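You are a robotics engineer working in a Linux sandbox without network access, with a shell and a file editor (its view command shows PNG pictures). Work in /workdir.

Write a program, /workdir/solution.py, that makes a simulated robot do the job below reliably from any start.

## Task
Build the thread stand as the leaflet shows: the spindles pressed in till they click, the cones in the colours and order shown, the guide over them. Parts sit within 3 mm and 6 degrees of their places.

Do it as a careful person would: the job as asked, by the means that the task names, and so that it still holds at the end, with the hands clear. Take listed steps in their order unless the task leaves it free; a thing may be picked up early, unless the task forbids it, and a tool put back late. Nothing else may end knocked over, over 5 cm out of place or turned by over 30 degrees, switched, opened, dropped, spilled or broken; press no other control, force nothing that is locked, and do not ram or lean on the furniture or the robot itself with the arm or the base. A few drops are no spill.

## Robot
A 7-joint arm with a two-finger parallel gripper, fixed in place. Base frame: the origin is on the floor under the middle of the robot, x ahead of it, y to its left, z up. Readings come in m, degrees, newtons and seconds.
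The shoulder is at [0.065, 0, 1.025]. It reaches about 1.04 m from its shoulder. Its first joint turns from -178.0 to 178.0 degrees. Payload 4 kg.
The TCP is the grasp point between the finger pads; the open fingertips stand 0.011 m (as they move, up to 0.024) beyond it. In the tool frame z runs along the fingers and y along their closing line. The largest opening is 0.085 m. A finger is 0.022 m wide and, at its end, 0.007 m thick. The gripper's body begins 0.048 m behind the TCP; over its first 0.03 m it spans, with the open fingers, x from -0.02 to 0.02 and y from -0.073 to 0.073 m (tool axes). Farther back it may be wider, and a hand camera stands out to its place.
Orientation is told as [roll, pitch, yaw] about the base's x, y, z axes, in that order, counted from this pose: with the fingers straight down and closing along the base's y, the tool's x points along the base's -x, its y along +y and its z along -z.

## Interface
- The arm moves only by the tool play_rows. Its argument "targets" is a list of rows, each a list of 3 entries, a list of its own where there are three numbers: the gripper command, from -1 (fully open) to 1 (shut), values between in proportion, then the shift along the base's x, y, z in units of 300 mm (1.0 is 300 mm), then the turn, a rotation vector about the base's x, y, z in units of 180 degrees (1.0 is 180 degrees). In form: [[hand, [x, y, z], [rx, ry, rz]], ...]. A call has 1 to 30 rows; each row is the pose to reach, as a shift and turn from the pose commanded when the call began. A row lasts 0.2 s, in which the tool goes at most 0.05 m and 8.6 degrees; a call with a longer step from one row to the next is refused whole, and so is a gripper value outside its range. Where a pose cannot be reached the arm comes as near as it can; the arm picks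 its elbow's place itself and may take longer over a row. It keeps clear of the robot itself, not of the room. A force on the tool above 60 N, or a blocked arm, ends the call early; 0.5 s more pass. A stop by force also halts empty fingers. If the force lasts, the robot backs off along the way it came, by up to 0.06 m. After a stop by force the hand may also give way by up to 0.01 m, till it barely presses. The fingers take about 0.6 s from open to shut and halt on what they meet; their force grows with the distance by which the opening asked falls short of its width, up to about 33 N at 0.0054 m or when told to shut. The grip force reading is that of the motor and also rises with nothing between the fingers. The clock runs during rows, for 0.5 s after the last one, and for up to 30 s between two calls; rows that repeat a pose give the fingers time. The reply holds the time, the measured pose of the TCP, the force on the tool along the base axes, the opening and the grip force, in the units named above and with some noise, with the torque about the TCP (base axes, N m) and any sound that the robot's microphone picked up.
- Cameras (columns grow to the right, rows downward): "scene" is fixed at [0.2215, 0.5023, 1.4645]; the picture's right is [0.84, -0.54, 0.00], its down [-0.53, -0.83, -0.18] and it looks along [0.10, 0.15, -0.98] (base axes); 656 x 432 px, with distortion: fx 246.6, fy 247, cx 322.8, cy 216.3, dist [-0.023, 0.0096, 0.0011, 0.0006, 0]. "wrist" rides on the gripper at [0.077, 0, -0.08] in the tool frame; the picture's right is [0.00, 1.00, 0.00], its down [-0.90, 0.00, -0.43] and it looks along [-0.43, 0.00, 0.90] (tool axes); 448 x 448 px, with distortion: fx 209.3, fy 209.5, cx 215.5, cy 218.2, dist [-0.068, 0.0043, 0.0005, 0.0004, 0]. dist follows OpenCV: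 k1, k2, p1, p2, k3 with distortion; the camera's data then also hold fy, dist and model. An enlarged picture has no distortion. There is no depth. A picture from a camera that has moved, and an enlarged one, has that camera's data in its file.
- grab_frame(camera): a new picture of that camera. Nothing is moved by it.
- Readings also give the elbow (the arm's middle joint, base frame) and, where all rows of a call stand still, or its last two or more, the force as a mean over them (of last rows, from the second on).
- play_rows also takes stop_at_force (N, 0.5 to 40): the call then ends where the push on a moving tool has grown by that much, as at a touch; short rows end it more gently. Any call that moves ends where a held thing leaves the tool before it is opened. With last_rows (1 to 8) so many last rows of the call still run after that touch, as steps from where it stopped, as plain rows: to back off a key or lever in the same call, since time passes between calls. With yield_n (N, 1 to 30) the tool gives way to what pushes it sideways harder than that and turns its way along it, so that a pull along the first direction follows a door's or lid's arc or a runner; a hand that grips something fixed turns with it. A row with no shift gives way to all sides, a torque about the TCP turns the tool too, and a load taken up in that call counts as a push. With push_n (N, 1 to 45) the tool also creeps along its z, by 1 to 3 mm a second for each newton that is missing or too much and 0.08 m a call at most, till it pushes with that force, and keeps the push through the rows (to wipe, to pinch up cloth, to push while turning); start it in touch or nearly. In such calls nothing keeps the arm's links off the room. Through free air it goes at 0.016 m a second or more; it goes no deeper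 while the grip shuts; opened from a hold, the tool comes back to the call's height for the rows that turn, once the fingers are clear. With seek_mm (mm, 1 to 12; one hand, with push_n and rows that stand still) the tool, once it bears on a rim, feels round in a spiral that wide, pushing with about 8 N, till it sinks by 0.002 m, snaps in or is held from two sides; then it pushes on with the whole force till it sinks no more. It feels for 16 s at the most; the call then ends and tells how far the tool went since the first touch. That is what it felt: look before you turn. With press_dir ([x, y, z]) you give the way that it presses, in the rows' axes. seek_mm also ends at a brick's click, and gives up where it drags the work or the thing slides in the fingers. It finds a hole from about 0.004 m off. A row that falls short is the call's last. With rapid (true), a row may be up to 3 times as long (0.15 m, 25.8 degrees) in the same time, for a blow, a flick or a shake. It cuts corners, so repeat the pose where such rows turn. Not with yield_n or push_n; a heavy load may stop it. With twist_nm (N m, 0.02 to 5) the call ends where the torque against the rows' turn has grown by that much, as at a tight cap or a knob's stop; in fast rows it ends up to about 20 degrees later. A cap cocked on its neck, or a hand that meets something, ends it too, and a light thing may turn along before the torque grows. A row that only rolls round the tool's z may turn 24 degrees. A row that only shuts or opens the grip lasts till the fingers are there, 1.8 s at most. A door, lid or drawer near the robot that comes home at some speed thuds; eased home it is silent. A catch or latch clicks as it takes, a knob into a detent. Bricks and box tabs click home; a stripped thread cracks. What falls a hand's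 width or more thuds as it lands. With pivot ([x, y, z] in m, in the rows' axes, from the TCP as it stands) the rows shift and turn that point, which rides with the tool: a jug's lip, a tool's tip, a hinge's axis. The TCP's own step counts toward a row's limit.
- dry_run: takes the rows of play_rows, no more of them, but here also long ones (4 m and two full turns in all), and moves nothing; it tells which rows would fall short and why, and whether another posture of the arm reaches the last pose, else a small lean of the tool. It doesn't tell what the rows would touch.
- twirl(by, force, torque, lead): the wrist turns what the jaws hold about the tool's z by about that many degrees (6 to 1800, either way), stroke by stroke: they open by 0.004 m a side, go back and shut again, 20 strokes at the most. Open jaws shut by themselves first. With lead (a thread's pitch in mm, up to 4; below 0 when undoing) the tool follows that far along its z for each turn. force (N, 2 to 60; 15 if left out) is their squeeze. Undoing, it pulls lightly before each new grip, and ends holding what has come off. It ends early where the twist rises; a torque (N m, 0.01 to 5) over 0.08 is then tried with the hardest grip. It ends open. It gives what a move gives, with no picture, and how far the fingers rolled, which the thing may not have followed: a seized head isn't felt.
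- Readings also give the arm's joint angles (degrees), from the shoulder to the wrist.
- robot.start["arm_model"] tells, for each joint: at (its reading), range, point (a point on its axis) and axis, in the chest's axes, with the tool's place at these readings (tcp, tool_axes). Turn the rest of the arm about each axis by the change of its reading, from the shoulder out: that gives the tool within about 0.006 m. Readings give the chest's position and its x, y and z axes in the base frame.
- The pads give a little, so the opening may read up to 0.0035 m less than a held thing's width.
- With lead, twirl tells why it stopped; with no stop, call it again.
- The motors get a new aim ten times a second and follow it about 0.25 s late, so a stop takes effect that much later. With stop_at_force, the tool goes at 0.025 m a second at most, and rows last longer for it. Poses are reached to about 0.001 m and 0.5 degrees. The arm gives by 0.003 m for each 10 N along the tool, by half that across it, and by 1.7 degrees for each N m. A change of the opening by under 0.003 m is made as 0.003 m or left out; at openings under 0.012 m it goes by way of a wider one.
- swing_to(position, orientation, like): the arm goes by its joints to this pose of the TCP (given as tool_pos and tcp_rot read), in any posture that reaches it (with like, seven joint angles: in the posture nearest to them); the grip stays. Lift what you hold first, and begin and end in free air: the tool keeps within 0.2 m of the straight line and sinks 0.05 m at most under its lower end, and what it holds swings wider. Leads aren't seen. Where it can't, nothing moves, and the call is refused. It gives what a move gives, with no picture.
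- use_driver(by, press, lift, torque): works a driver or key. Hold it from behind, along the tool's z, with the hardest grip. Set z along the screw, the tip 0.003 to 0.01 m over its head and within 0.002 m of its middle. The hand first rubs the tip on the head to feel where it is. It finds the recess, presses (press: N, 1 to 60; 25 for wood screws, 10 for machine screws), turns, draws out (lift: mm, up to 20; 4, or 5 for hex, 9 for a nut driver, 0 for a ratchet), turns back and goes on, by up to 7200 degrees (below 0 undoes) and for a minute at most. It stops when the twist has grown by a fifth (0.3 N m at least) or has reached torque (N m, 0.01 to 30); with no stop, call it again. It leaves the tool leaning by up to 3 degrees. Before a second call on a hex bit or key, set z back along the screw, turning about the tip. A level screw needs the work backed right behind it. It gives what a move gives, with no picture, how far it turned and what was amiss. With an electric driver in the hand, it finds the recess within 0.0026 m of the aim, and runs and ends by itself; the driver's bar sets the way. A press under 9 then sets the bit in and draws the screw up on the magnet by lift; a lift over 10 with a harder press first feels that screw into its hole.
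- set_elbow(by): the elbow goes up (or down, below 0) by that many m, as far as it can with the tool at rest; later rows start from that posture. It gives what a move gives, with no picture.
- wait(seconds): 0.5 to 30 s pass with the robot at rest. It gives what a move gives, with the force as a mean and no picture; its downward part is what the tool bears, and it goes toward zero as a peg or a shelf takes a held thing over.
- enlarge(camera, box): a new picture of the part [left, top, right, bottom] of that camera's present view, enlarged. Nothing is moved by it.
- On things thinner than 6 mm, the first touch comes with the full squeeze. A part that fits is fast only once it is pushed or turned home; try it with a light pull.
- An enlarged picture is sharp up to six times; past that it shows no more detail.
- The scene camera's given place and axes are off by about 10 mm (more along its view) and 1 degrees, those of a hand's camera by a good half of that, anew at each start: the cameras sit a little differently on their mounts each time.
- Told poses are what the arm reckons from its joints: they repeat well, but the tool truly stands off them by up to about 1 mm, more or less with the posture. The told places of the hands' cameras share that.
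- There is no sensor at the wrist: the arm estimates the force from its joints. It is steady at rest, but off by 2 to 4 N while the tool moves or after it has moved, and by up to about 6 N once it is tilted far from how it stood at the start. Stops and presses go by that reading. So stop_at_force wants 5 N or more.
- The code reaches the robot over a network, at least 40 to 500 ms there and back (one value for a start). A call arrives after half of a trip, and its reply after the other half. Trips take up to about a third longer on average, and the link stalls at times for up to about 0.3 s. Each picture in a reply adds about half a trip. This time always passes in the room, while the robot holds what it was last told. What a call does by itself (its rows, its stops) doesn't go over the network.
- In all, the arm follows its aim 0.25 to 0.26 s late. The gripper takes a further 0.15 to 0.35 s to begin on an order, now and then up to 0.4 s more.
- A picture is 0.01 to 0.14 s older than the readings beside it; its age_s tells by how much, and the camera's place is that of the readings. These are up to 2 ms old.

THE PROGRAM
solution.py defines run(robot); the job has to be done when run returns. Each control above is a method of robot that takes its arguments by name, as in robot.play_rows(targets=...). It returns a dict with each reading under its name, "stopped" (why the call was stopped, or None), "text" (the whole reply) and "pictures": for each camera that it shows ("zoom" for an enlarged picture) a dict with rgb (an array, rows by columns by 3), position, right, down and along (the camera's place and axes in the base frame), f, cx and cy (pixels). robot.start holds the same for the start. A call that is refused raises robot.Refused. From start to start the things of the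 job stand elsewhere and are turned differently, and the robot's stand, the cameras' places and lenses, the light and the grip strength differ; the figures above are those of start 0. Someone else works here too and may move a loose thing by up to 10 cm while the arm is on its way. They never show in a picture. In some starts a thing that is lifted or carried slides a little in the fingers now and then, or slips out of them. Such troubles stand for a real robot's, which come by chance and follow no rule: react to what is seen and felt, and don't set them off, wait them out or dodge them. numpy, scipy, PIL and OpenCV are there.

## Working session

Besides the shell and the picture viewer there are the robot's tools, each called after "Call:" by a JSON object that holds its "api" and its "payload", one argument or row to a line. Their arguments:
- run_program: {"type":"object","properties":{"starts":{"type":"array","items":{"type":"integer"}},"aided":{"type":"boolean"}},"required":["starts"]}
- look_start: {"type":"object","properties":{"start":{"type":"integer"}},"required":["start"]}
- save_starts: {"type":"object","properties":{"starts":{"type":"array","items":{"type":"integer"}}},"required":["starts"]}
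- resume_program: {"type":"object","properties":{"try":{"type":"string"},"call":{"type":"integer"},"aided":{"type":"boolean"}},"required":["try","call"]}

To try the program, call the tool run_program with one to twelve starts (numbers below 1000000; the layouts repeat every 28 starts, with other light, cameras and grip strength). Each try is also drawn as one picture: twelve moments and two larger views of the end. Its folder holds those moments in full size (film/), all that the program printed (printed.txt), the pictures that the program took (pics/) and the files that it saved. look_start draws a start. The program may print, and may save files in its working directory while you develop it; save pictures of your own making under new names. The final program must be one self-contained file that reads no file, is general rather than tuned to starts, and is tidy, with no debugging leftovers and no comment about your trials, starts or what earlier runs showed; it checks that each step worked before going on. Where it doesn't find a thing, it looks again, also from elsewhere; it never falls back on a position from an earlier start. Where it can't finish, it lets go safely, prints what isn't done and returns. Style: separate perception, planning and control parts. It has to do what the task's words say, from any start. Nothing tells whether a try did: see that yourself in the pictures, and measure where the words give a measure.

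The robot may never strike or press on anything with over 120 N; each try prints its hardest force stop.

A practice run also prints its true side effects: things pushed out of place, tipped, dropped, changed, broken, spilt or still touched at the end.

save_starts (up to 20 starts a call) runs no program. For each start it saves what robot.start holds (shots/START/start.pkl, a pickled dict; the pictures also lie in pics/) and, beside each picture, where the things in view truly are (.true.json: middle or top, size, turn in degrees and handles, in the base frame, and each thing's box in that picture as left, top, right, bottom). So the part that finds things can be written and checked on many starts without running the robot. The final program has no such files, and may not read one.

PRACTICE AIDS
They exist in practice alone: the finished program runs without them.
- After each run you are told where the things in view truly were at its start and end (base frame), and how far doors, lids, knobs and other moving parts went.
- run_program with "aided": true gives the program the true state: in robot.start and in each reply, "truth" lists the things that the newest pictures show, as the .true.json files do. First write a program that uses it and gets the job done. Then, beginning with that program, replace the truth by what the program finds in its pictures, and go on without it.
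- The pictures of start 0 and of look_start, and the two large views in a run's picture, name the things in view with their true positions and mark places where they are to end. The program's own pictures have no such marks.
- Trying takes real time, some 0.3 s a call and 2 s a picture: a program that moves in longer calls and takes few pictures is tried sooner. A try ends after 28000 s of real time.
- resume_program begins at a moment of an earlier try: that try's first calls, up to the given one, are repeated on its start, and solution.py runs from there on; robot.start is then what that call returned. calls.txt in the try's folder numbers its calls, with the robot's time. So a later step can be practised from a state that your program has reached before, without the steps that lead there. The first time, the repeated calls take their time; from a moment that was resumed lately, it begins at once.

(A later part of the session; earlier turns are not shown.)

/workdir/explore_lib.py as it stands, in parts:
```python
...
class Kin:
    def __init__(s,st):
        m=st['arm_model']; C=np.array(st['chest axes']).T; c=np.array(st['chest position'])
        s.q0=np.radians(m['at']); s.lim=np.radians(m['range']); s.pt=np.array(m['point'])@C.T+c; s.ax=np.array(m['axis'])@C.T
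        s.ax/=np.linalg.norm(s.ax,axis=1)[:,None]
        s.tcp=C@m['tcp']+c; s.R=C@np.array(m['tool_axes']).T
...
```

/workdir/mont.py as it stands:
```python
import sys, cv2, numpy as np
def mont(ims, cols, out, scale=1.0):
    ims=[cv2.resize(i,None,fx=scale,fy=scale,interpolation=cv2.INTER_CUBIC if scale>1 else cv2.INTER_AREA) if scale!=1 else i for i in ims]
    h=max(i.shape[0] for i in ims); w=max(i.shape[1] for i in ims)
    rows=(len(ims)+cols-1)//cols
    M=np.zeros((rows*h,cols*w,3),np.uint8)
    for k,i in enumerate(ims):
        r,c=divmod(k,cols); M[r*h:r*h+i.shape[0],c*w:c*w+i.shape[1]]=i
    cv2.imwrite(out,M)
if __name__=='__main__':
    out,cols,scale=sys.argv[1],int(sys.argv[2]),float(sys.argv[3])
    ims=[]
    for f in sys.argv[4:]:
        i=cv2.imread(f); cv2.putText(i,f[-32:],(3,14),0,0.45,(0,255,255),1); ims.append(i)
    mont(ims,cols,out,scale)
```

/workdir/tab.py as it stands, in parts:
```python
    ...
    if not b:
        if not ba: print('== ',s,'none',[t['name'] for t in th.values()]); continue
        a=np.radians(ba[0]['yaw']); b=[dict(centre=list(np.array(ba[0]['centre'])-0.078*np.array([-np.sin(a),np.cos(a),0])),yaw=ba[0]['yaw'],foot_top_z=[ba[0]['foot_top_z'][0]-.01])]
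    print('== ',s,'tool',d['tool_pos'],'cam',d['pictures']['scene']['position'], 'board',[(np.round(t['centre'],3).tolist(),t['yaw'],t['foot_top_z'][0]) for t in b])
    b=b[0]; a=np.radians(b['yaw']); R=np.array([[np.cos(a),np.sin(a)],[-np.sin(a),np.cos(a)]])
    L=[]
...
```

View /workdir/tmp/m2.png

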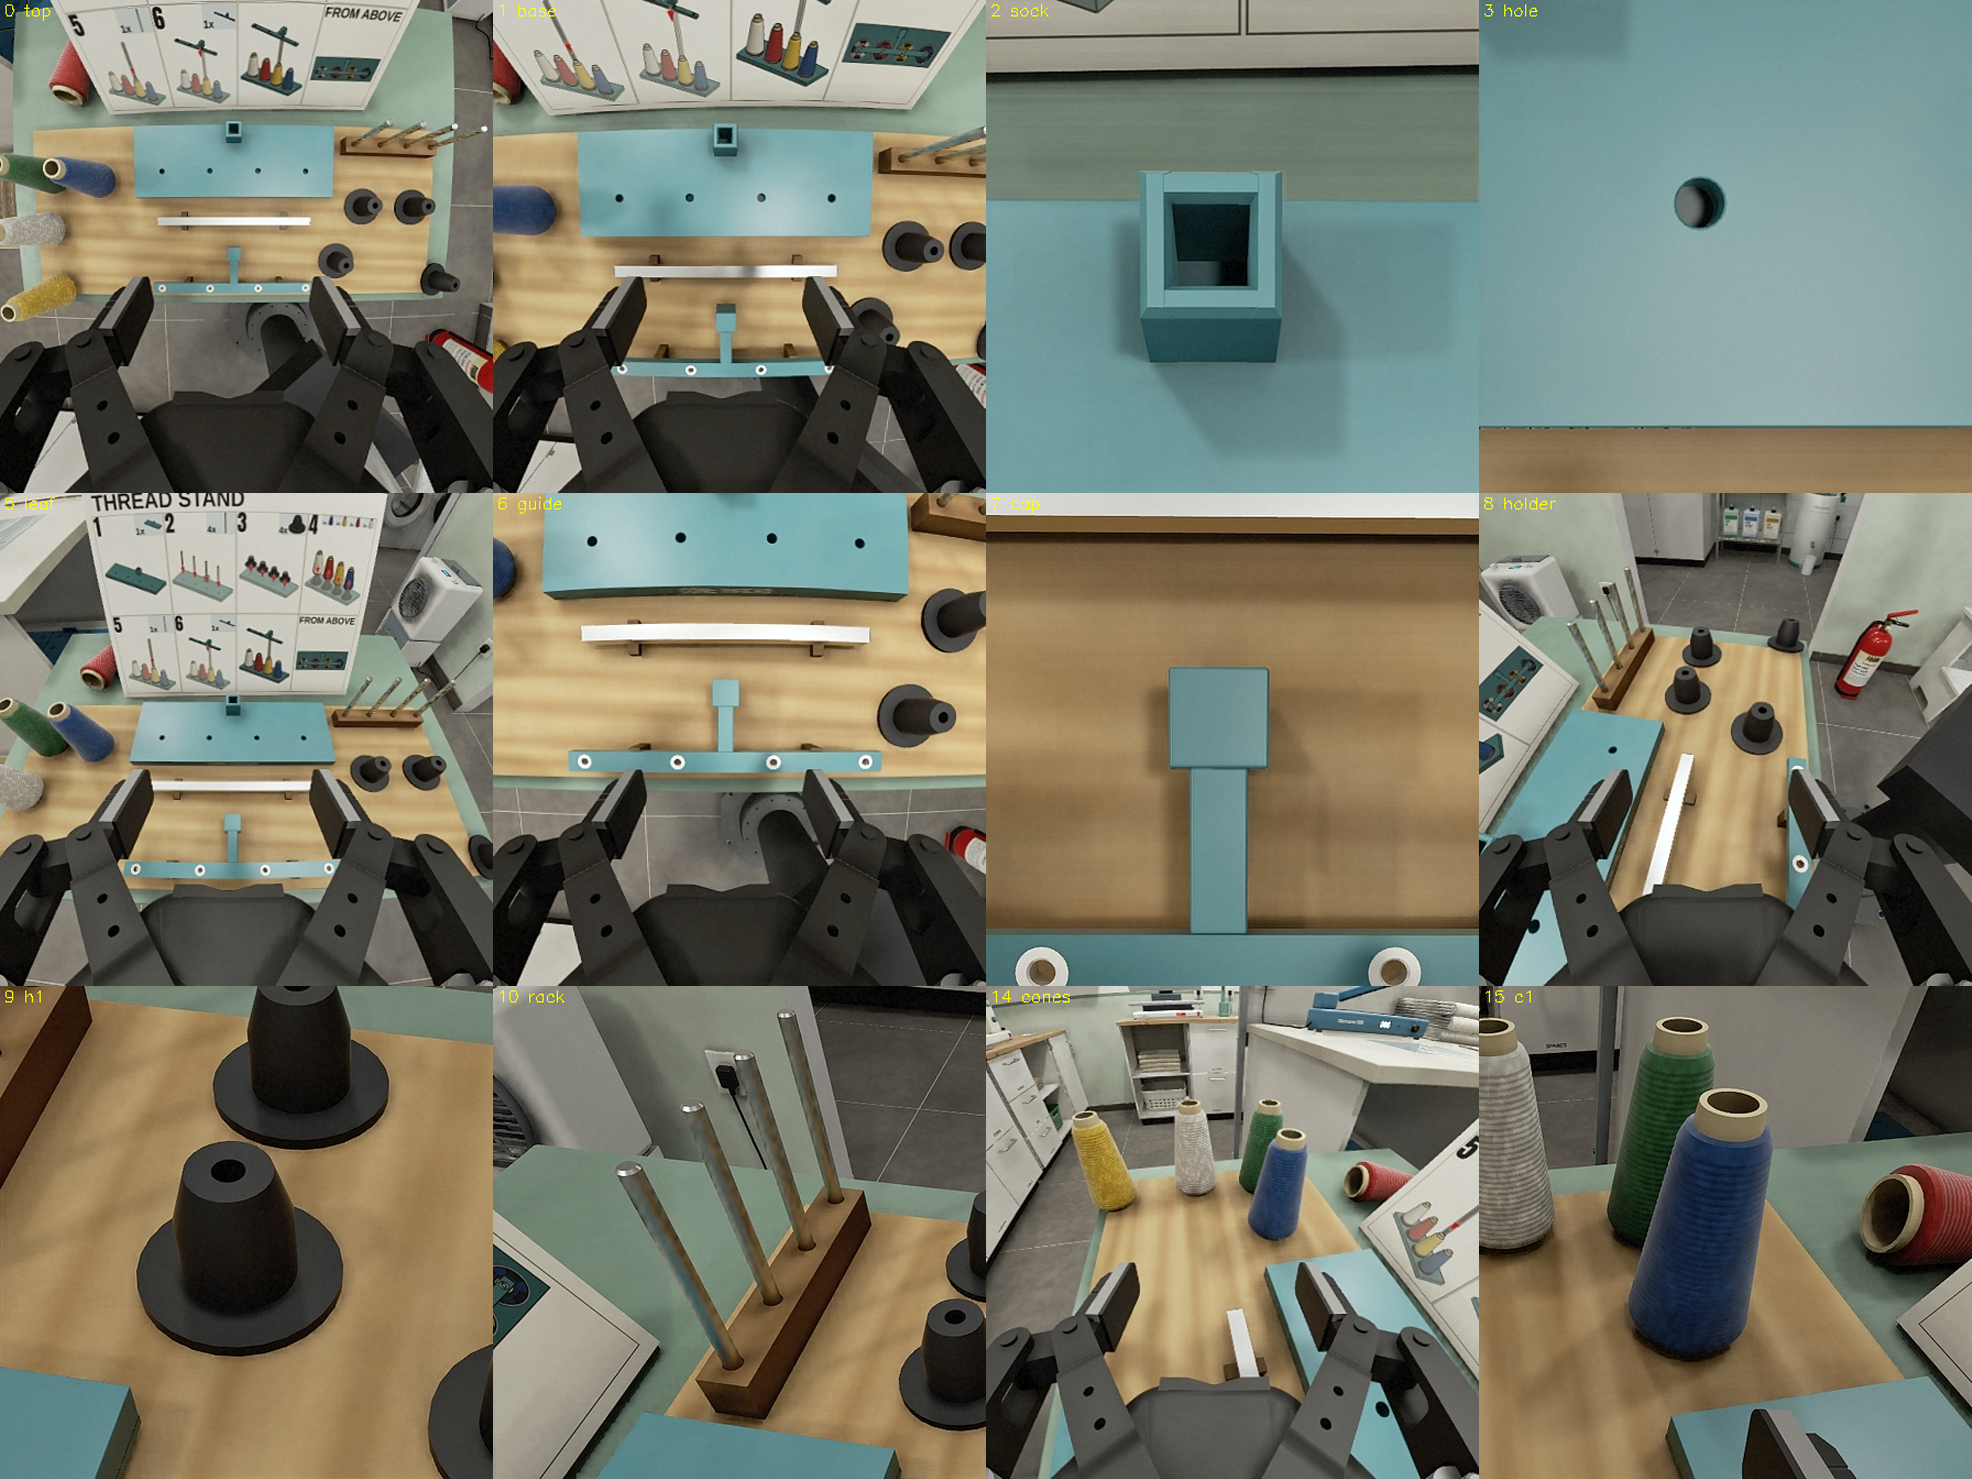

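View /workdir/tmp/m1.png

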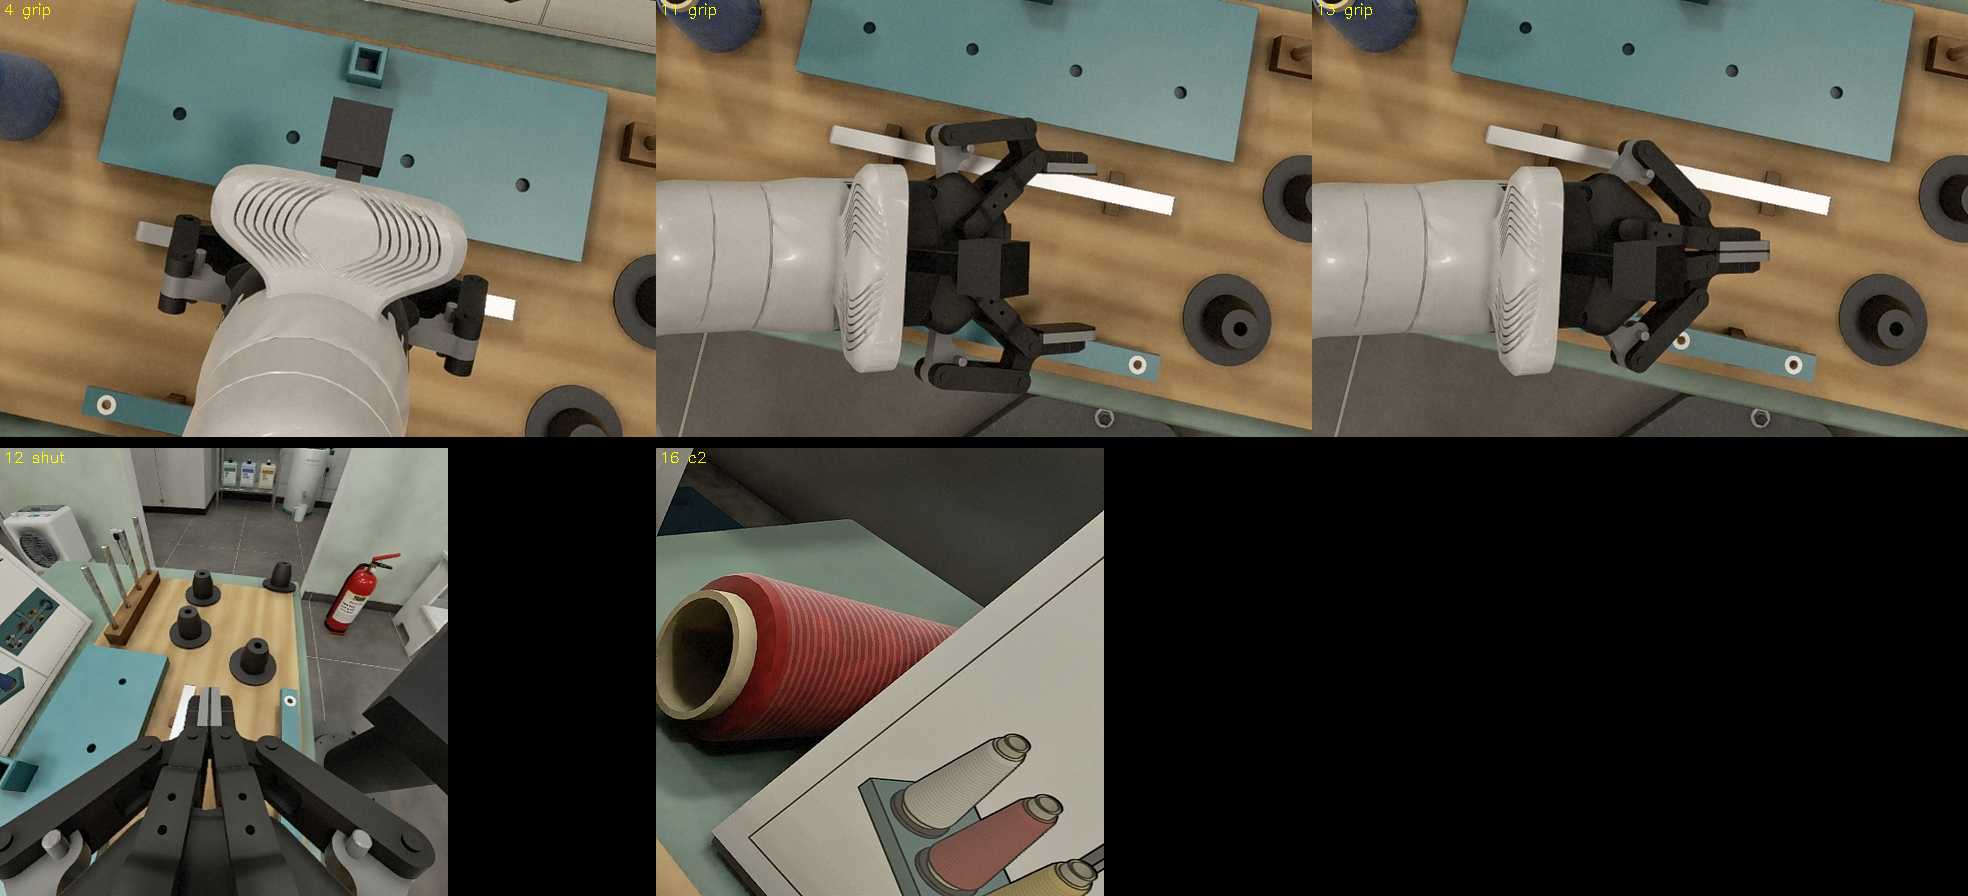

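Call:
{"api": "save_starts", "payload": {
  "starts": [28,34,37,55,56,62]
}}

```text
shots/28: start.pkl, pics/000_scene.true.json, pics/000_wrist.true.json
shots/34: start.pkl, pics/000_scene.true.json, pics/000_wrist.true.json
shots/37: start.pkl, pics/000_scene.true.json, pics/000_wrist.true.json
shots/55: start.pkl, pics/000_scene.true.json, pics/000_wrist.true.json
shots/56: start.pkl, pics/000_scene.true.json, pics/000_wrist.true.json
shots/62: start.pkl, pics/000_scene.true.json, pics/000_wrist.true.json
```

```bash
cd /workdir; sleep 1; python3 mont.py tmp/m1.png 4 0.75 shots/{10,11,12,13,14,15,16,17,18,19,20,21,22,23,24,25,26,27}/pics/000_scene.png
```

```text
(no output)
```

View /workdir/tmp/m1.png

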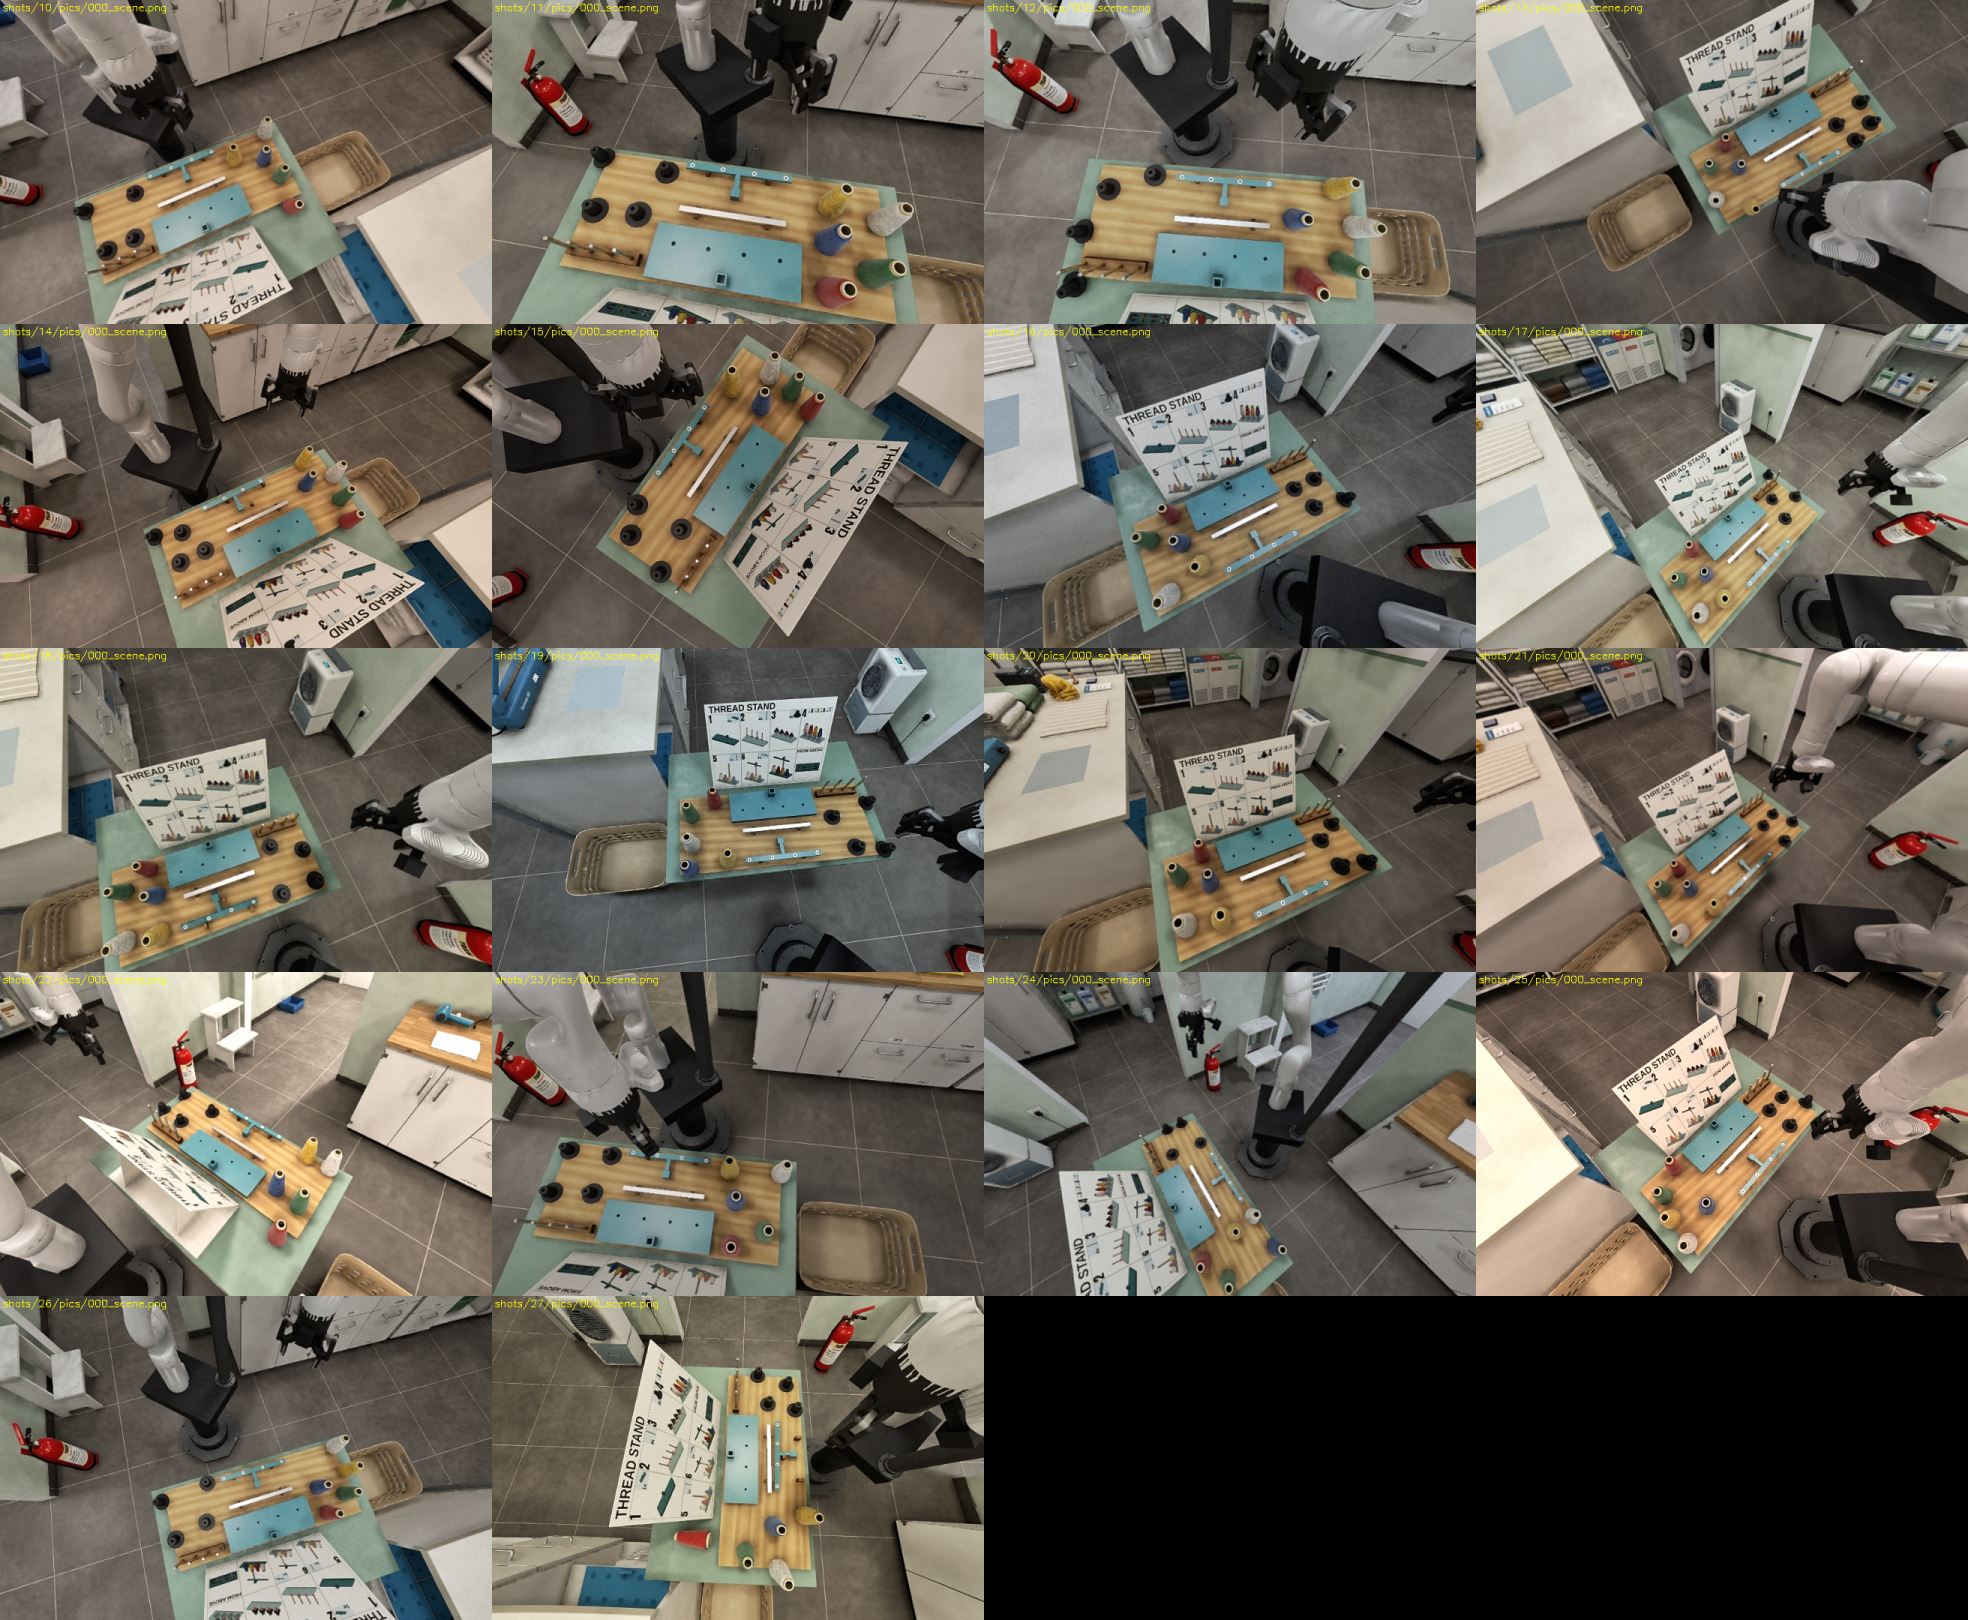

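```bash
cd /workdir; python3 - <<'E'
import re
s=open('tab.py').read()
s=s.replace("""        if not ba: print('== ',s,'none',[t['name'] for t in th.values()]); continue
""","""        if not ba:
            sp=[t for t in th.values() if t['name']=='spindle']; m=np.mean([t['centre'] for t in sp],0); a=np.radians(sp[0]['yaw'])
            ba=[dict(centre=m-0.2495*np.array([np.cos(a),np.sin(a),0])-0.027*np.array([-np.sin(a),np.cos(a),0]),yaw=sp[0]['yaw'],foot_top_z=sp[0]['foot_top_z'])]
""")
open('tab.py','w').write(s)
E
python3 tab.py 2 4 5 8 16 18 22 24 26 28 34 37 55 56 62; python3 mont.py tmp/m1.png 2 1.3 shots/22/pics/000_{scene,wrist}.png
```

```text
==  2 tool [0.433, 0.1548, 1.0778] cam [0.2253 0.4973 1.465 ] board [([0.338, 0.55, 0.805], -45.0, 0.74)]
    blue(-282,-118,65) holde(212,-90,30) holde(300,-90,30) holde(213,10,30) holde(338,-7,30) mast(0,-14,24 T90 y-86) red(-210,104,65) spind(185,105,65) guide(0,-89,30 y0) white(-302,-20,65) yello(-187,-84,65)
==  4 tool [0.5018, 0.0077, 0.9942] cam [0.0578 0.5042 1.3066] board [([0.303, 0.444, 0.805], -45.0, 0.74)]
    blue(-173,-85,65) holde(255,-63,30) holde(354,-80,27 T15 y108) holde(212,10,30) holde(361,19,26 T12 y173) mast(0,-14,24 T90 y-85) red(-211,105,65) spind(185,105,65) guide(-1,-90,30 y0) white(-334,-38,65) yello(-312,-115,65)
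==  5 tool [0.4998, 0.0167, 1.0759] cam [0.399  0.6423 1.466 ] board [([0.303, 0.444, 0.805], -45.0, 0.74)]
    blue(-210,10,65) holde(233,-104,30) holde(325,-120,30) holde(212,9,30) holde(319,20,30) mast(1,-14,24 T90 y-86) red(-210,105,65) spind(185,105,65) guide(-0,-90,30 y0) white(-330,-94,65) yello(-173,-113,65)
==  8 tool [0.4551, 0.2962, 1.0706] cam [0.3941 0.4962 1.4655] board [([0.196, 0.55, 0.805], -45.0, 0.74)]
    blue(-210,10,65) holde(185,-82,30) holde(349,-88,28 T17 y-60) holde(285,11,30) holde(269,166,25 T11 y-70) mast(0,-15,24 T90 y-86) red(-210,105,65) spind(185,105,65) guide(0,-90,30 y0) white(-288,-98,65) yello(-198,-68,65)
==  16 tool [0.4779, 0.0921, 1.0261] cam [0.0556 0.5019 1.305 ] board [([0.196, 0.48, 0.805], -45.0, 0.74)]
    blue(-210,10,65) holde(234,-76,30) holde(352,-100,27 T16 y-47) holde(212,10,30) holde(300,11,30) mast(-0,-14,24 T90 y-86) red(-210,105,65) spind(185,105,65) guide(0,-90,30 y0) white(-286,-103,65) yello(-182,-71,65)
==  18 tool [0.454, 0.2987, 1.0562] cam [0.2251 0.5025 1.4654] board [([0.232, 0.586, 0.805], -45.0, 0.74)]
    blue(-201,17,65) holde(183,-106,30) holde(307,-106,30) holde(204,49,30) holde(311,3,30) mast(-0,-14,24 T90 y-86) red(-210,104,65) spind(185,105,65) guide(-23,-68,17 T21 y0) white(-309,-80,65) yello(-209,-90,65)
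==  22 tool [0.463, 0.2844, 1.0401] cam [ 0.2275 -0.4941  1.4677] board [([0.622, -0.15, 0.805], 90.0, 0.74)]
    blue(-210,52,65) holde(186,-80,30) holde(359,-82,26 T13 y40) holde(249,35,30) holde(363,32,26 T12 y-114) mast(0,-14,24 T90 y-87) red(-290,169,55) spind(185,105,65) guide(0,-89,30 y0) stand(63,258,133) white(-312,-119,65) yello(-230,-116,65)
==  24 tool [0.4559, 0.0632, 1.0574] cam [0.2215 0.6429 1.4656] board [([0.338, 0.55, 0.805], -45.0, 0.74)]
    blue(-309,-130,65) holde(201,-107,30) holde(354,-77,27 T15 y-90) holde(219,32,30) holde(358,-0,26 T13 y176) mast(0,-14,24 T90 y-86) red(-210,104,65) spind(185,105,65) guide(0,-89,30 y0) white(-186,-123,65) yello(-191,-35,65)
==  26 tool [-0.041, 0.4423, 1.0306] cam [0.3966 0.4982 1.4642] board [([0.338, 0.55, 0.805], -45.0, 0.74)]
    blue(-210,10,65) holde(175,-124,30) holde(357,-106,26 T14 y126) holde(213,10,30) holde(330,35,30) mast(0,-14,24 T90 y-85) red(-210,104,65) spind(185,105,65) guide(0,-89,30 y0) white(-331,-118,65) yello(-336,-17,65)
==  28 tool [-0.0767, 0.4294, 1.0747] cam [0.0487 0.6464 1.4648] board [([0.232, 0.515, 0.805], -45.0, 0.74)]
    blue(-217,52,65) holde(170,-81,30) holde(361,-117,26 T12 y160) holde(212,10,30) holde(300,10,30) mast(0,-14,24 T90 y-87) red(-254,236,21 T97 y-14) spind(185,105,65) guide(0,-89,30 y0) white(-307,-25,65) yello(-296,-131,65)
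==  34 tool [0.032, 0.4582, 1.0601] cam [0.0518 0.6454 1.3056] board [([0.302, 0.515, 0.758], -45.0, 0.74)]
    blue(-225,27,65) holde(181,-92,30) holde(350,-122,28 T17 y23) holde(212,10,30) holde(316,23,30) green(-295,60,65) mast(1,-13,24 T90 y-87) red(-291,230,21 T97 y1) spind(186,105,65) guide(-4,-108,17 T21 y-179) white(-286,-111,65) yello(-210,-90,65)
==  37 tool [0.4775, 0.1415, 1.0539] cam [0.0564 0.4974 1.466 ] board [([0.338, 0.48, 0.805], -45.0, 0.74)]
    blue(-214,-13,65) holde(204,-104,30) holde(300,-90,30) holde(212,10,30) holde(313,168,25 T11 y-51) mast(-0,-14,24 T90 y-87) red(-282,230,21 T97 y165) spind(185,105,65) guide(1,-89,30 y0) white(-295,-46,65) yello(-232,-117,65)
==  55 tool [0.3642, 0.2574, 1.0683] cam [0.0584 0.6461 1.3011] board [([0.267, 0.48, 0.758], -45.0, 0.74)]
    blue(-216,-25,65) holde(193,-118,30) holde(301,-90,30) holde(213,-16,30) holde(339,23,30) mast(-0,-14,24 T90 y-88) red(-263,221,21 T97 y-23) spind(185,105,65) guide(14,-75,17 T21 y178) stand(-0,78,33 y0) white(-338,-38,65) yello(-184,-124,65)
==  56 tool [0.1795, 0.4651, 1.0143] cam [0.3963 0.4983 1.3049] board [([0.232, 0.515, 0.758], -45.0, 0.74)]
    blue(-217,52,65) holde(171,-81,30) holde(361,-117,26 T12 y160) holde(212,10,30) holde(300,10,30) mast(-0,-14,24 T90 y-87) red(-254,235,21 T97 y-14) spind(185,105,65) guide(-0,-89,30 y0) stand(0,78,33 y0) white(-307,-25,65) yello(-296,-130,65)
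==  62 tool [0.3871, 0.2484, 1.0832] cam [0.0538 0.5055 1.4663] board [([0.303, 0.515, 0.758], -45.0, 0.74)]
    blue(-225,27,65) holde(181,-92,30) holde(349,-123,28 T17 y23) holde(212,10,30) holde(315,23,30) mast(-0,-14,24 T90 y-87) red(-291,228,21 T97 y1) spind(185,105,65) guide(-4,-109,17 T21 y-179) white(-287,-112,65) yello(-210,-90,65)
```

View /workdir/tmp/m1.png

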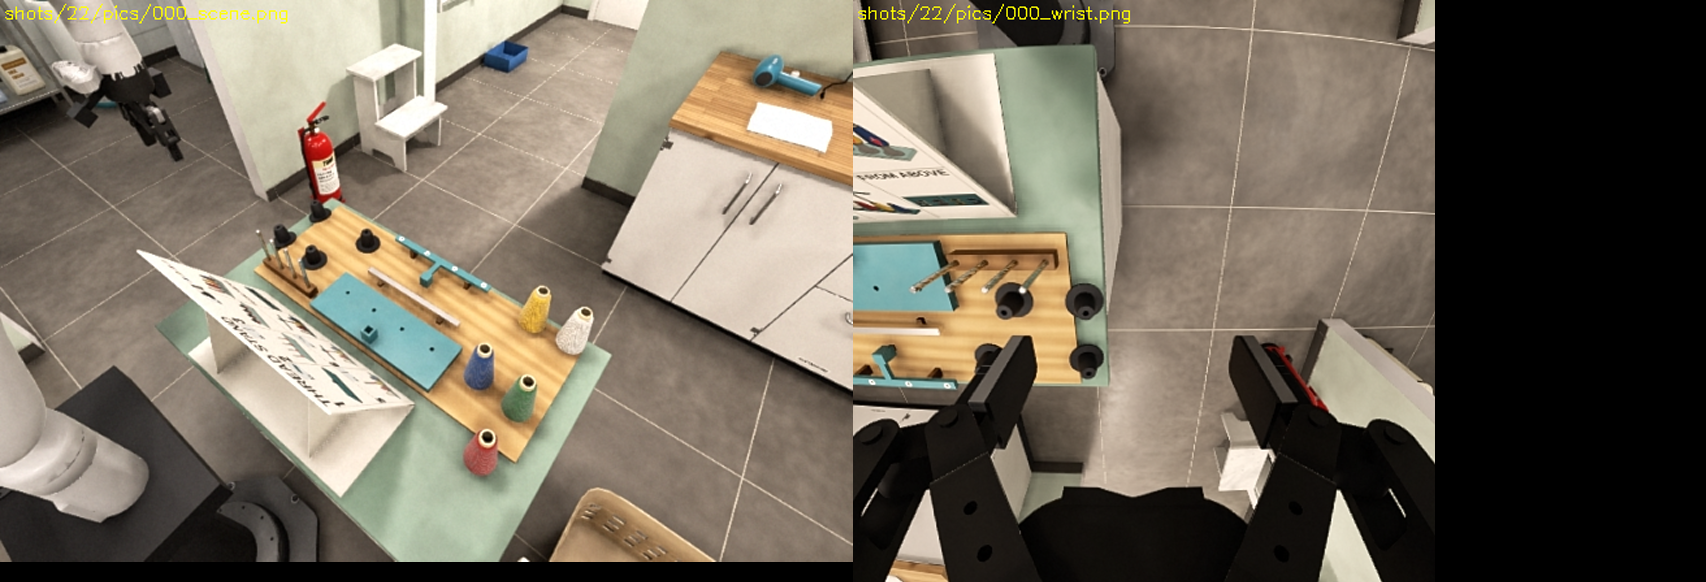

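```bash
mkdir -p /workdir/src; cd /workdir; cat > src/a_geometry.py <<'E'
"""Builds the thread stand of the leaflet: spindles, cone holders, cones, mast and guide.

The file has five parts: geometry and the shapes of the kit, perception, planning, control, and the job.
Lengths are in metres and poses are 4 x 4 matrices in the robot's base frame unless a name says otherwise.
"""
import itertools
from dataclasses import dataclass, field

import cv2
import numpy as np
from scipy.spatial.transform import Rotation

# ======================================================================================================
# Geometry
# ======================================================================================================

MM = 0.001
DEG = np.pi / 180
EX, EY, UP = np.eye(3)


def unit(v):
    return v / np.maximum(np.linalg.norm(v, axis=-1, keepdims=True), 1e-12)


def turn(rotvec):
    return Rotation.from_rotvec(rotvec).as_matrix()


def turn_between(a, b):
    """Rotation vector, in base axes, that takes the orientation of pose a to that of pose b."""
    return Rotation.from_matrix(b[..., :3, :3] @ np.swapaxes(a[..., :3, :3], -1, -2)).as_rotvec()


def angle_between(a, b):
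    return np.arccos(np.clip(np.sum(unit(a) * unit(b), axis=-1), -1, 1))


def pose(place=(0, 0, 0), axes=np.eye(3)):
    place, axes = np.asarray(place, float), np.asarray(axes, float)
    out = np.zeros(np.broadcast_shapes(place.shape[:-1], axes.shape[:-2]) + (4, 4))
    out[..., :3, :3], out[..., :3, 3], out[..., 3, 3] = axes, place, 1
    return out


def inverse(frame):
    back = np.swapaxes(frame[..., :3, :3], -1, -2)
    return pose(-(back @ frame[..., :3, 3:])[..., 0], back)


def apply(frame, points):
    """Points of a frame (or of a stack of frames) in the outer axes."""
    points = np.asarray(points, float)
    if points.ndim == 1:
        return frame[..., :3, :3] @ points + frame[..., :3, 3]
    return points @ np.swapaxes(frame[..., :3, :3], -1, -2) + frame[..., None, :3, 3]


def shifted(frame, by):
    return pose(frame[..., :3, 3] + by, frame[..., :3, :3])


def nudge(step):
    """Pose of a small step: three shifts, then a rotation vector."""
    return pose(step[:3], turn(step[3:]))


def step_of(frame):
    return np.r_[frame[:3, 3], Rotation.from_matrix(frame[:3, :3]).as_rotvec()]


def axes_from(z, x_hint):
    """Right-handed axes with the given z, and x as near to the hint as can be."""
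    z = unit(np.asarray(z, float))
    y = unit(np.cross(z, x_hint))
    return np.stack([np.cross(y, z), y, np.broadcast_to(z, y.shape)], axis=-1)


def heading(angle):
    return np.stack([np.cos(angle), np.sin(angle), np.zeros_like(angle)], axis=-1)


def blend(a, b, shares):
    """Poses on the straight way from a to b."""
    shares = np.asarray(shares, float)[:, None]
    return pose(a[:3, 3] + shares * (b[:3, 3] - a[:3, 3]), turn(shares * turn_between(a, b)) @ a[:3, :3])


class Box:
    """Convex piece given by its limits along x, y and z, in millimetres."""

    def __init__(self, xs, ys, zs):
        self.low, self.high = np.array([xs, ys, zs], float).T * MM
        self.corners = np.array(list(itertools.product(*zip(self.low, self.high))))
        self.planes = np.vstack([np.c_[np.eye(3), -self.high], np.c_[-np.eye(3), self.low]])

    def lines(self, _eye):
        return [(self.corners[i], self.corners[i | bit]) for i in range(8) for bit in (1, 2, 4) if not i & bit]


class Frustum:
    """Convex piece of revolution about z, from (height, radius) to (height, radius), in millimetres."""

    def __init__(self, foot, head):
        (self.z0, self.r0), (self.z1, self.r1) = np.array([foot, head], float) * MM
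        self.slope = (self.r1 - self.r0) / (self.z1 - self.z0)
        around = heading(np.arange(20) * np.pi / 10)
        self.corners = np.vstack([around * self.r0 + UP * self.z0, around * self.r1 + UP * self.z1])
        sides = np.c_[around - UP * self.slope, np.full(20, self.slope * self.z0 - self.r0)]
        self.planes = np.vstack([sides / np.hypot(1, self.slope), [0, 0, 1, -self.z1], [0, 0, -1, self.z0]])

    def lines(self, eye):
        """The two straight lines of the outline as seen from the eye."""
        ratio = (self.r0 + self.slope * (eye[2] - self.z0)) / max(np.hypot(eye[0], eye[1]), 1e-9)
        if abs(ratio) >= 1:
            return []
        sides = heading(np.arctan2(eye[1], eye[0]) + np.arccos(ratio) * np.array([1, -1]))
        return [(side * self.r0 + UP * self.z0, side * self.r1 + UP * self.z1) for side in sides]


class Shape:
    """A union of convex pieces, with the edges by which it is recognised.

    outlined: pieces whose straight edges count; rings: circles about z (x, y, z, radius, in mm);
    loops: closed chains of straight edges (mm). Edges are sampled about every `spacing` mm.
    """

    def __init__(self, pieces, outlined=None, rings=(), loops=(), spacing=4):
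        self.pieces = pieces
        self.outlined = pieces if outlined is None else outlined
        self.rings = np.array(rings, float).reshape(-1, 4) * MM
        loops = [np.array(loop, float) * MM for loop in loops]
        self.segments = [pair for loop in loops for pair in zip(loop, np.roll(loop, -1, axis=0))]
        self.spacing = spacing * MM
        self.corners = np.vstack([piece.corners for piece in pieces])
        self.middle = (self.corners.min(0) + self.corners.max(0)) / 2
        self.radius = np.linalg.norm(self.corners - self.middle, axis=1).max()

    def distance(self, points):
        """Signed distance (a lower bound) of points given in the shape's frame."""
        return np.min([(points @ p.planes[:, :3].T + p.planes[:, 3]).max(-1) for p in self.pieces], axis=0)

    def hides(self, eye, points, margin=-0.4 * MM):
        """Which points lie behind the shape, grown by the margin, as seen from the eye (shape's frame)."""
        hidden = np.zeros(len(points), bool)
        for piece in self.pieces:
            gap = piece.planes[:, :3] @ eye + piece.planes[:, 3] - margin
            rate = (points - eye) @ piece.planes[:, :3].T
            at = -gap / np.where(np.abs(rate) < 1e-12, 1e-12, rate)
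            enter = np.where(rate < 0, at, 0).max(1)
            leave = np.where(rate >= 0, at, 1).min(1)
            hidden |= enter < leave
        return hidden

    def edges(self, eye):
        """Points and directions of the edges that show from the eye (shape's frame)."""
        points, ways = [], []
        for a, b in self.segments + [line for piece in self.outlined for line in piece.lines(eye)]:
            count = int(np.clip(np.linalg.norm(b - a) / self.spacing, 4, 30))
            points.append(a + (b - a) * np.linspace(0.5 / count + 0.03, 0.97 - 0.5 / count, count)[:, None])
            ways.append(np.tile(unit(b - a), (count, 1)))
        for x, y, z, radius in self.rings:
            count = int(np.clip(2 * np.pi * radius / self.spacing, 20, 48))
            around = heading(np.arange(count) * 2 * np.pi / count)
            points.append(around * radius + [x, y, z])
            ways.append(np.cross(UP, around))
        points, ways = np.vstack(points), np.vstack(ways)
        shown = ~self.hides(eye, points)
        return points[shown], ways[shown]


def lathe(profile):
    return [Frustum(a, b) for a, b in zip(profile, profile[1:]) if b[0] > a[0]]


def rectangle(xs, ys, z):
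    return [(xs[0], ys[0], z), (xs[1], ys[0], z), (xs[1], ys[1], z), (xs[0], ys[1], z)]
E
cat > dev.py <<'E'
import sys,pickle,cv2,numpy as np
sys.path.insert(0,'/workdir'); sys.path.insert(0,'/workdir/src')
from a_geometry import *
from mont import mont
from scipy.optimize import least_squares
np.set_printoptions(suppress=True,linewidth=170,precision=3)
class V:
    def __init__(s,pic):
        s.pic=pic; s.rgb=pic['rgb']; A=np.column_stack([pic['right'],pic['down'],pic['along']]); u,_,vt=np.linalg.svd(A)
        s.told=pose(pic['position'],u@vt); s.mount=np.eye(4); s.f=np.array([pic['f'],pic.get('fy',pic['f'])]); s.c=np.array([pic['cx'],pic['cy']],float); s.k=np.array(pic.get('dist',[0]*5),float)
        s.img=cv2.GaussianBlur(s.rgb.astype(np.float32),(0,0),0.7)
    @property
    def pose(s): return s.told@s.mount
    def project(s,P):
        q=apply(inverse(s.pose),P); x=q[...,0]/q[...,2]; y=q[...,1]/q[...,2]; r=x*x+y*y; k=s.k; g=1+r*(k[0]+r*(k[1]+r*k[4]))
        return np.stack([x*g+2*k[2]*x*y+k[3]*(r+2*x*x),y*g+k[2]*(r+2*y*y)+2*k[3]*x*y],-1)*s.f+s.c
    def ray(s,uv):
        K=np.array([[s.f[0],0,s.c[0]],[0,s.f[1],s.c[1]],[0,0,1]]); x=cv2.undistortPointsIter(np.array(uv,float).reshape(-1,1,2),K,s.k,None,None,(3,30,1e-8)).reshape(-1,2)
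        return np.c_[x,np.ones(len(x))]@s.pose[:3,:3].T
    def onz(s,uv,z):
        d=s.ray(uv); e=s.pose[:3,3]; return e+d*((z-e[2])/d[:,2])[:,None]
def search(v,uv,n,w):
    off=np.arange(-w-1,w+1.01,0.5); t=n[:,::-1]*[1,-1]
    prof=0
    for k in (-1,0,1):
        xy=(uv[:,None]+n[:,None]*off[None,:,None]+k*t[:,None]).astype(np.float32)
        prof=prof+cv2.remap(v.img,xy[...,0],xy[...,1],cv2.INTER_CUBIC,borderMode=cv2.BORDER_REPLICATE)/3
    g=np.linalg.norm(prof[:,2:]-prof[:,:-2],axis=-1); o=off[1:-1]
    pk=(g[:,1:-1]>=g[:,:-2])&(g[:,1:-1]>g[:,2:]); sc=np.where(pk,np.sqrt(g[:,1:-1])*np.exp(-0.7*(o[1:-1]/w)**2),0); i=sc.argmax(1)+1; r=np.arange(len(uv))
    a,b,c=g[r,i-1],g[r,i],g[r,i+1]; d=0.5*(a-c)/np.minimum(a-2*b+c,-1e-6)
    return o[i]+0.5*np.clip(d,-1,1),b*(sc.max(1)>0)
def overlay(v,items,scale=2,col=(0,0,255)):
    im=cv2.resize((255*(v.rgb[...,::-1]/255.)**0.7).astype(np.uint8),None,fx=scale,fy=scale,interpolation=cv2.INTER_CUBIC)
    for sh,T in items:
        P,_=sh.edges(apply(inverse(T),v.pose[:3,3])); 
        for u in v.project(apply(T,P)):
            if np.abs(u).max()<5000: cv2.circle(im,tuple(int(x) for x in np.round(((u+.5)*scale-.5)*16)),16,col,-1,cv2.LINE_AA,4)
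    return im
E
cat > tmp/g1.py <<'E'
from dev import *
L=pickle.load(open('runs/006_start0/log.pkl','rb'))
B=pose([0.232,0.515,0],turn(UP*-45*DEG))
from scipy import ndimage as ni
def holes(v):
    g=v.rgb.astype(float).sum(2); out=[]
    for x in (-112,-37,37,112):
        u=v.project(apply(B,np.array([x,58,766])*MM)); 
        if not(15<u[0]<430 and 15<u[1]<430): out.append(None); continue
        i,j=int(u[1]),int(u[0]); w=14; s=g[i-w:i+w+1,j-w:j+w+1]; m=np.clip((np.median(s)*0.85-s)/(np.median(s)*0.3),0,1); lab,n=ni.label(m>0)
        k=np.argmax(ni.sum(m,lab,range(1,n+1)))+1; c=ni.center_of_mass(m*(lab==k)); out.append((c[1]+j-w,c[0]+i-w))
    return out
for i in (0,1,5,6):
    v=V(L[i]['pic']); h=holes(v); print(i,np.array(h).ravel()); print(apply(inverse(B),v.onz(h,0.766))[:,:2].ravel()*1e3)
E
PYTHONPATH=. python3 tmp/g1.py
```

```text
Traceback (most recent call last):
  File "/workdir/tmp/g1.py", line 1, in <module>
    from dev import *
  File "/workdir/dev.py", line 1, in <module>
    import sys,pickle,cv2,numpy as np
ModuleNotFoundError: No module named 'cv2'
```

```bash
cd /workdir; echo $PYTHONPATH; cat > py <<'E'
#!/bin/bash
PYTHONPATH=/workdir:/workdir/src:$PYTHONPATH exec python3 "$@"
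E
chmod +x py; ./py tmp/g1.py
```

```text
0 [146.9   155.283 190.216 154.805 234.011 154.762 277.2   155.188]
[-116.31    67.459  -43.045   67.374   30.149   67.211  102.767   66.909]
1 [114.377 179.815 178.332 179.295 243.575 179.291 307.394 179.674]
[-114.26    67.295  -41.225   67.143   31.499   67.01   103.742   67.035]
5 [146.873 221.939 189.896 222.029 232.981 222.07  275.51  222.208]
[-117.372   70.74   -43.139   70.775   30.559   70.879  103.915   70.763]
6 [ 89.744  43.484 170.277  40.167 253.179  40.774 332.994  45.389]
[-113.085   65.023  -40.15    64.441   32.202   63.959  104.006   63.369]
```

```bash
cd /workdir; cat >> dev.py <<'E'
def joint_fit(views,build,x0,widths,sig=None,verbose=True):
    """build(x) -> (mount, [(shape,pose,view idx list or None)])"""
    x=np.array(x0,float); x0=x.copy()
    for w in widths:
        mount,items=build(x); obs=[]
        for vi,v in enumerate(views):
            v.mount=mount
            for k,(sh,T,use) in enumerate(items):
                if use is not None and vi not in use: continue
                eye=apply(inverse(T),v.pose[:3,3]); hide=sh.hides; sh.hides=lambda e,p,margin=0:np.zeros(len(p),bool); P,D=sh.edges(eye); del sh.hides
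                ok=~sh.hides(eye,P); W=apply(T,P); uv=v.project(W); t=unit(v.project(W+D@T[:3,:3].T*1e-4)-uv); n=t[:,::-1]*[1,-1]
                q=apply(inverse(v.pose),W); H,Wd=v.rgb.shape[:2]
                ok&=(q[:,2]>0.02)&(np.abs(q[:,:2]/q[:,2:]).max(1)<1.5)&(uv>4).all(1)&(uv[:,0]<Wd-4)&(uv[:,1]<H-4)
                if ok.sum()<3: continue
                ww=max(1.5,w*MM*v.f[0]/np.median(q[ok,2])); d,g=search(v,uv[ok],n[ok],ww); good=g>4
                obs.append((vi,k,eye,np.where(ok)[0][good],(uv[ok]+n[ok]*d[:,None])[good],n[ok][good],len(P),np.sqrt(v.f[0]/210)))
        def res(x,split=False):
            mount,items=build(x); out=[]
            for vi,k,eye,idx,tg,n,N,s in obs:
                v=views[vi]; v.mount=mount; sh,T,_=items[k]; sh.hides=lambda e,p,margin=0:np.zeros(len(p),bool); P,_=sh.edges(eye); del sh.hides
                out.append(((v.project(apply(T,P[np.minimum(idx,len(P)-1)]))-tg)*n).sum(1)/s)
            if split: return out
            if sig is not None: out.append((x-x0)/sig*0.3)
            return np.concatenate(out)
        r=least_squares(res,x,loss='cauchy',f_scale=max(0.25,w*0.3),diff_step=None,x_scale=1.0,max_nfev=12,jac=lambda x:np.stack([(res(x+np.eye(len(x))[i]*1e-3)-f0)/1e-3 for f0 in [res(x)] for i in range(len(x))],1)); x=r.x
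    if verbose: print([(o[0],o[1],len(r),round(float(np.median(np.abs(r))),2)) for o,r in zip(obs,res(x,True))])
    for v in views: v.mount=build(x)[0]
    return x
def S(x): return nudge(np.r_[np.array(x[:3])*MM,np.array(x[3:6])*DEG])
E
cat > tmp/g2.py <<'E'
from dev import *
L=pickle.load(open('runs/006_start0/log.pkl','rb'))
B=pose([0.232,0.515,0.75],turn(UP*-45*DEG))@pose([0,.078,0])
views=[V(L[i]['pic']) for i in (0,1,5,6,8,12,14,2,3)]
def build(x):
    m=S(x[:6]); T=B@S([x[6],x[7],x[8],0,0,x[9]]); pitch,hy,hr,sy,so,si,sh,hw,hd=x[10:19]; th=16
    sh_=Shape([Box((-hw,hw),(-hd,hd),(0,th)),Box((-so,so),(sy-so,sy+so),(th,th+sh))],[],rings=[((k-1.5)*pitch,hy,th,hr) for k in range(4)],
       loops=[rectangle((-hw,hw),(-hd,hd),th),rectangle((-so,so),(sy-so,sy+so),th+sh),rectangle((-si,si),(sy-si,sy+si),th+sh)],spacing=6.1)
    return m,[(sh_,T,None)]
x0=np.r_[4,5,0,0.8,0,0, 0,0,0,0, 72,-15,4.5,43,10.5,6.8,30,155,55]
sig=np.r_[[5]*6,[3]*4,1,2,.3,2,.5,.3,2,.01,.5]
x=joint_fit(views[:4],build,x0,[8,5,3,2],sig); print(x)
x=joint_fit(views,build,x,[4,2,1.2,0.8,0.5],sig); print(x)
pickle.dump(x,open('tmp/x0.pkl','wb'))
m,it=build(x); mont([overlay(views[i],[it[0][:2]],1.4) for i in (1,3,4,6,7,8)],3,'tmp/m1.png')
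E
time ./py tmp/g2.py
```

```text
[(0, 0, 206, 0.2), (1, 0, 206, 0.22), (2, 0, 202, 1.06), (3, 0, 138, 0.19)]
[  3.119   4.792  -1.575  -0.311   0.653  -0.085   0.863  -1.14   -2.975   0.147  73.998 -15.092   4.027  38.188   8.489   7.128  28.897 154.995  54.901]
[(0, 0, 206, 0.2), (1, 0, 203, 0.21), (2, 0, 198, 1.02), (3, 0, 138, 0.18), (4, 0, 98, 0.38), (5, 0, 108, 0.39), (6, 0, 26, 0.88), (7, 0, 21, 0.98), (8, 0, 18, 0.62)]
[  3.121   4.792  -1.576  -0.311   0.658  -0.093   0.864  -1.141  -2.973   0.149  73.999 -15.091   4.028  38.187   8.487   7.127  28.897 154.996  54.9  ]
real	0m3.127s
user	0m5.060s
sys	0m0.103s
```

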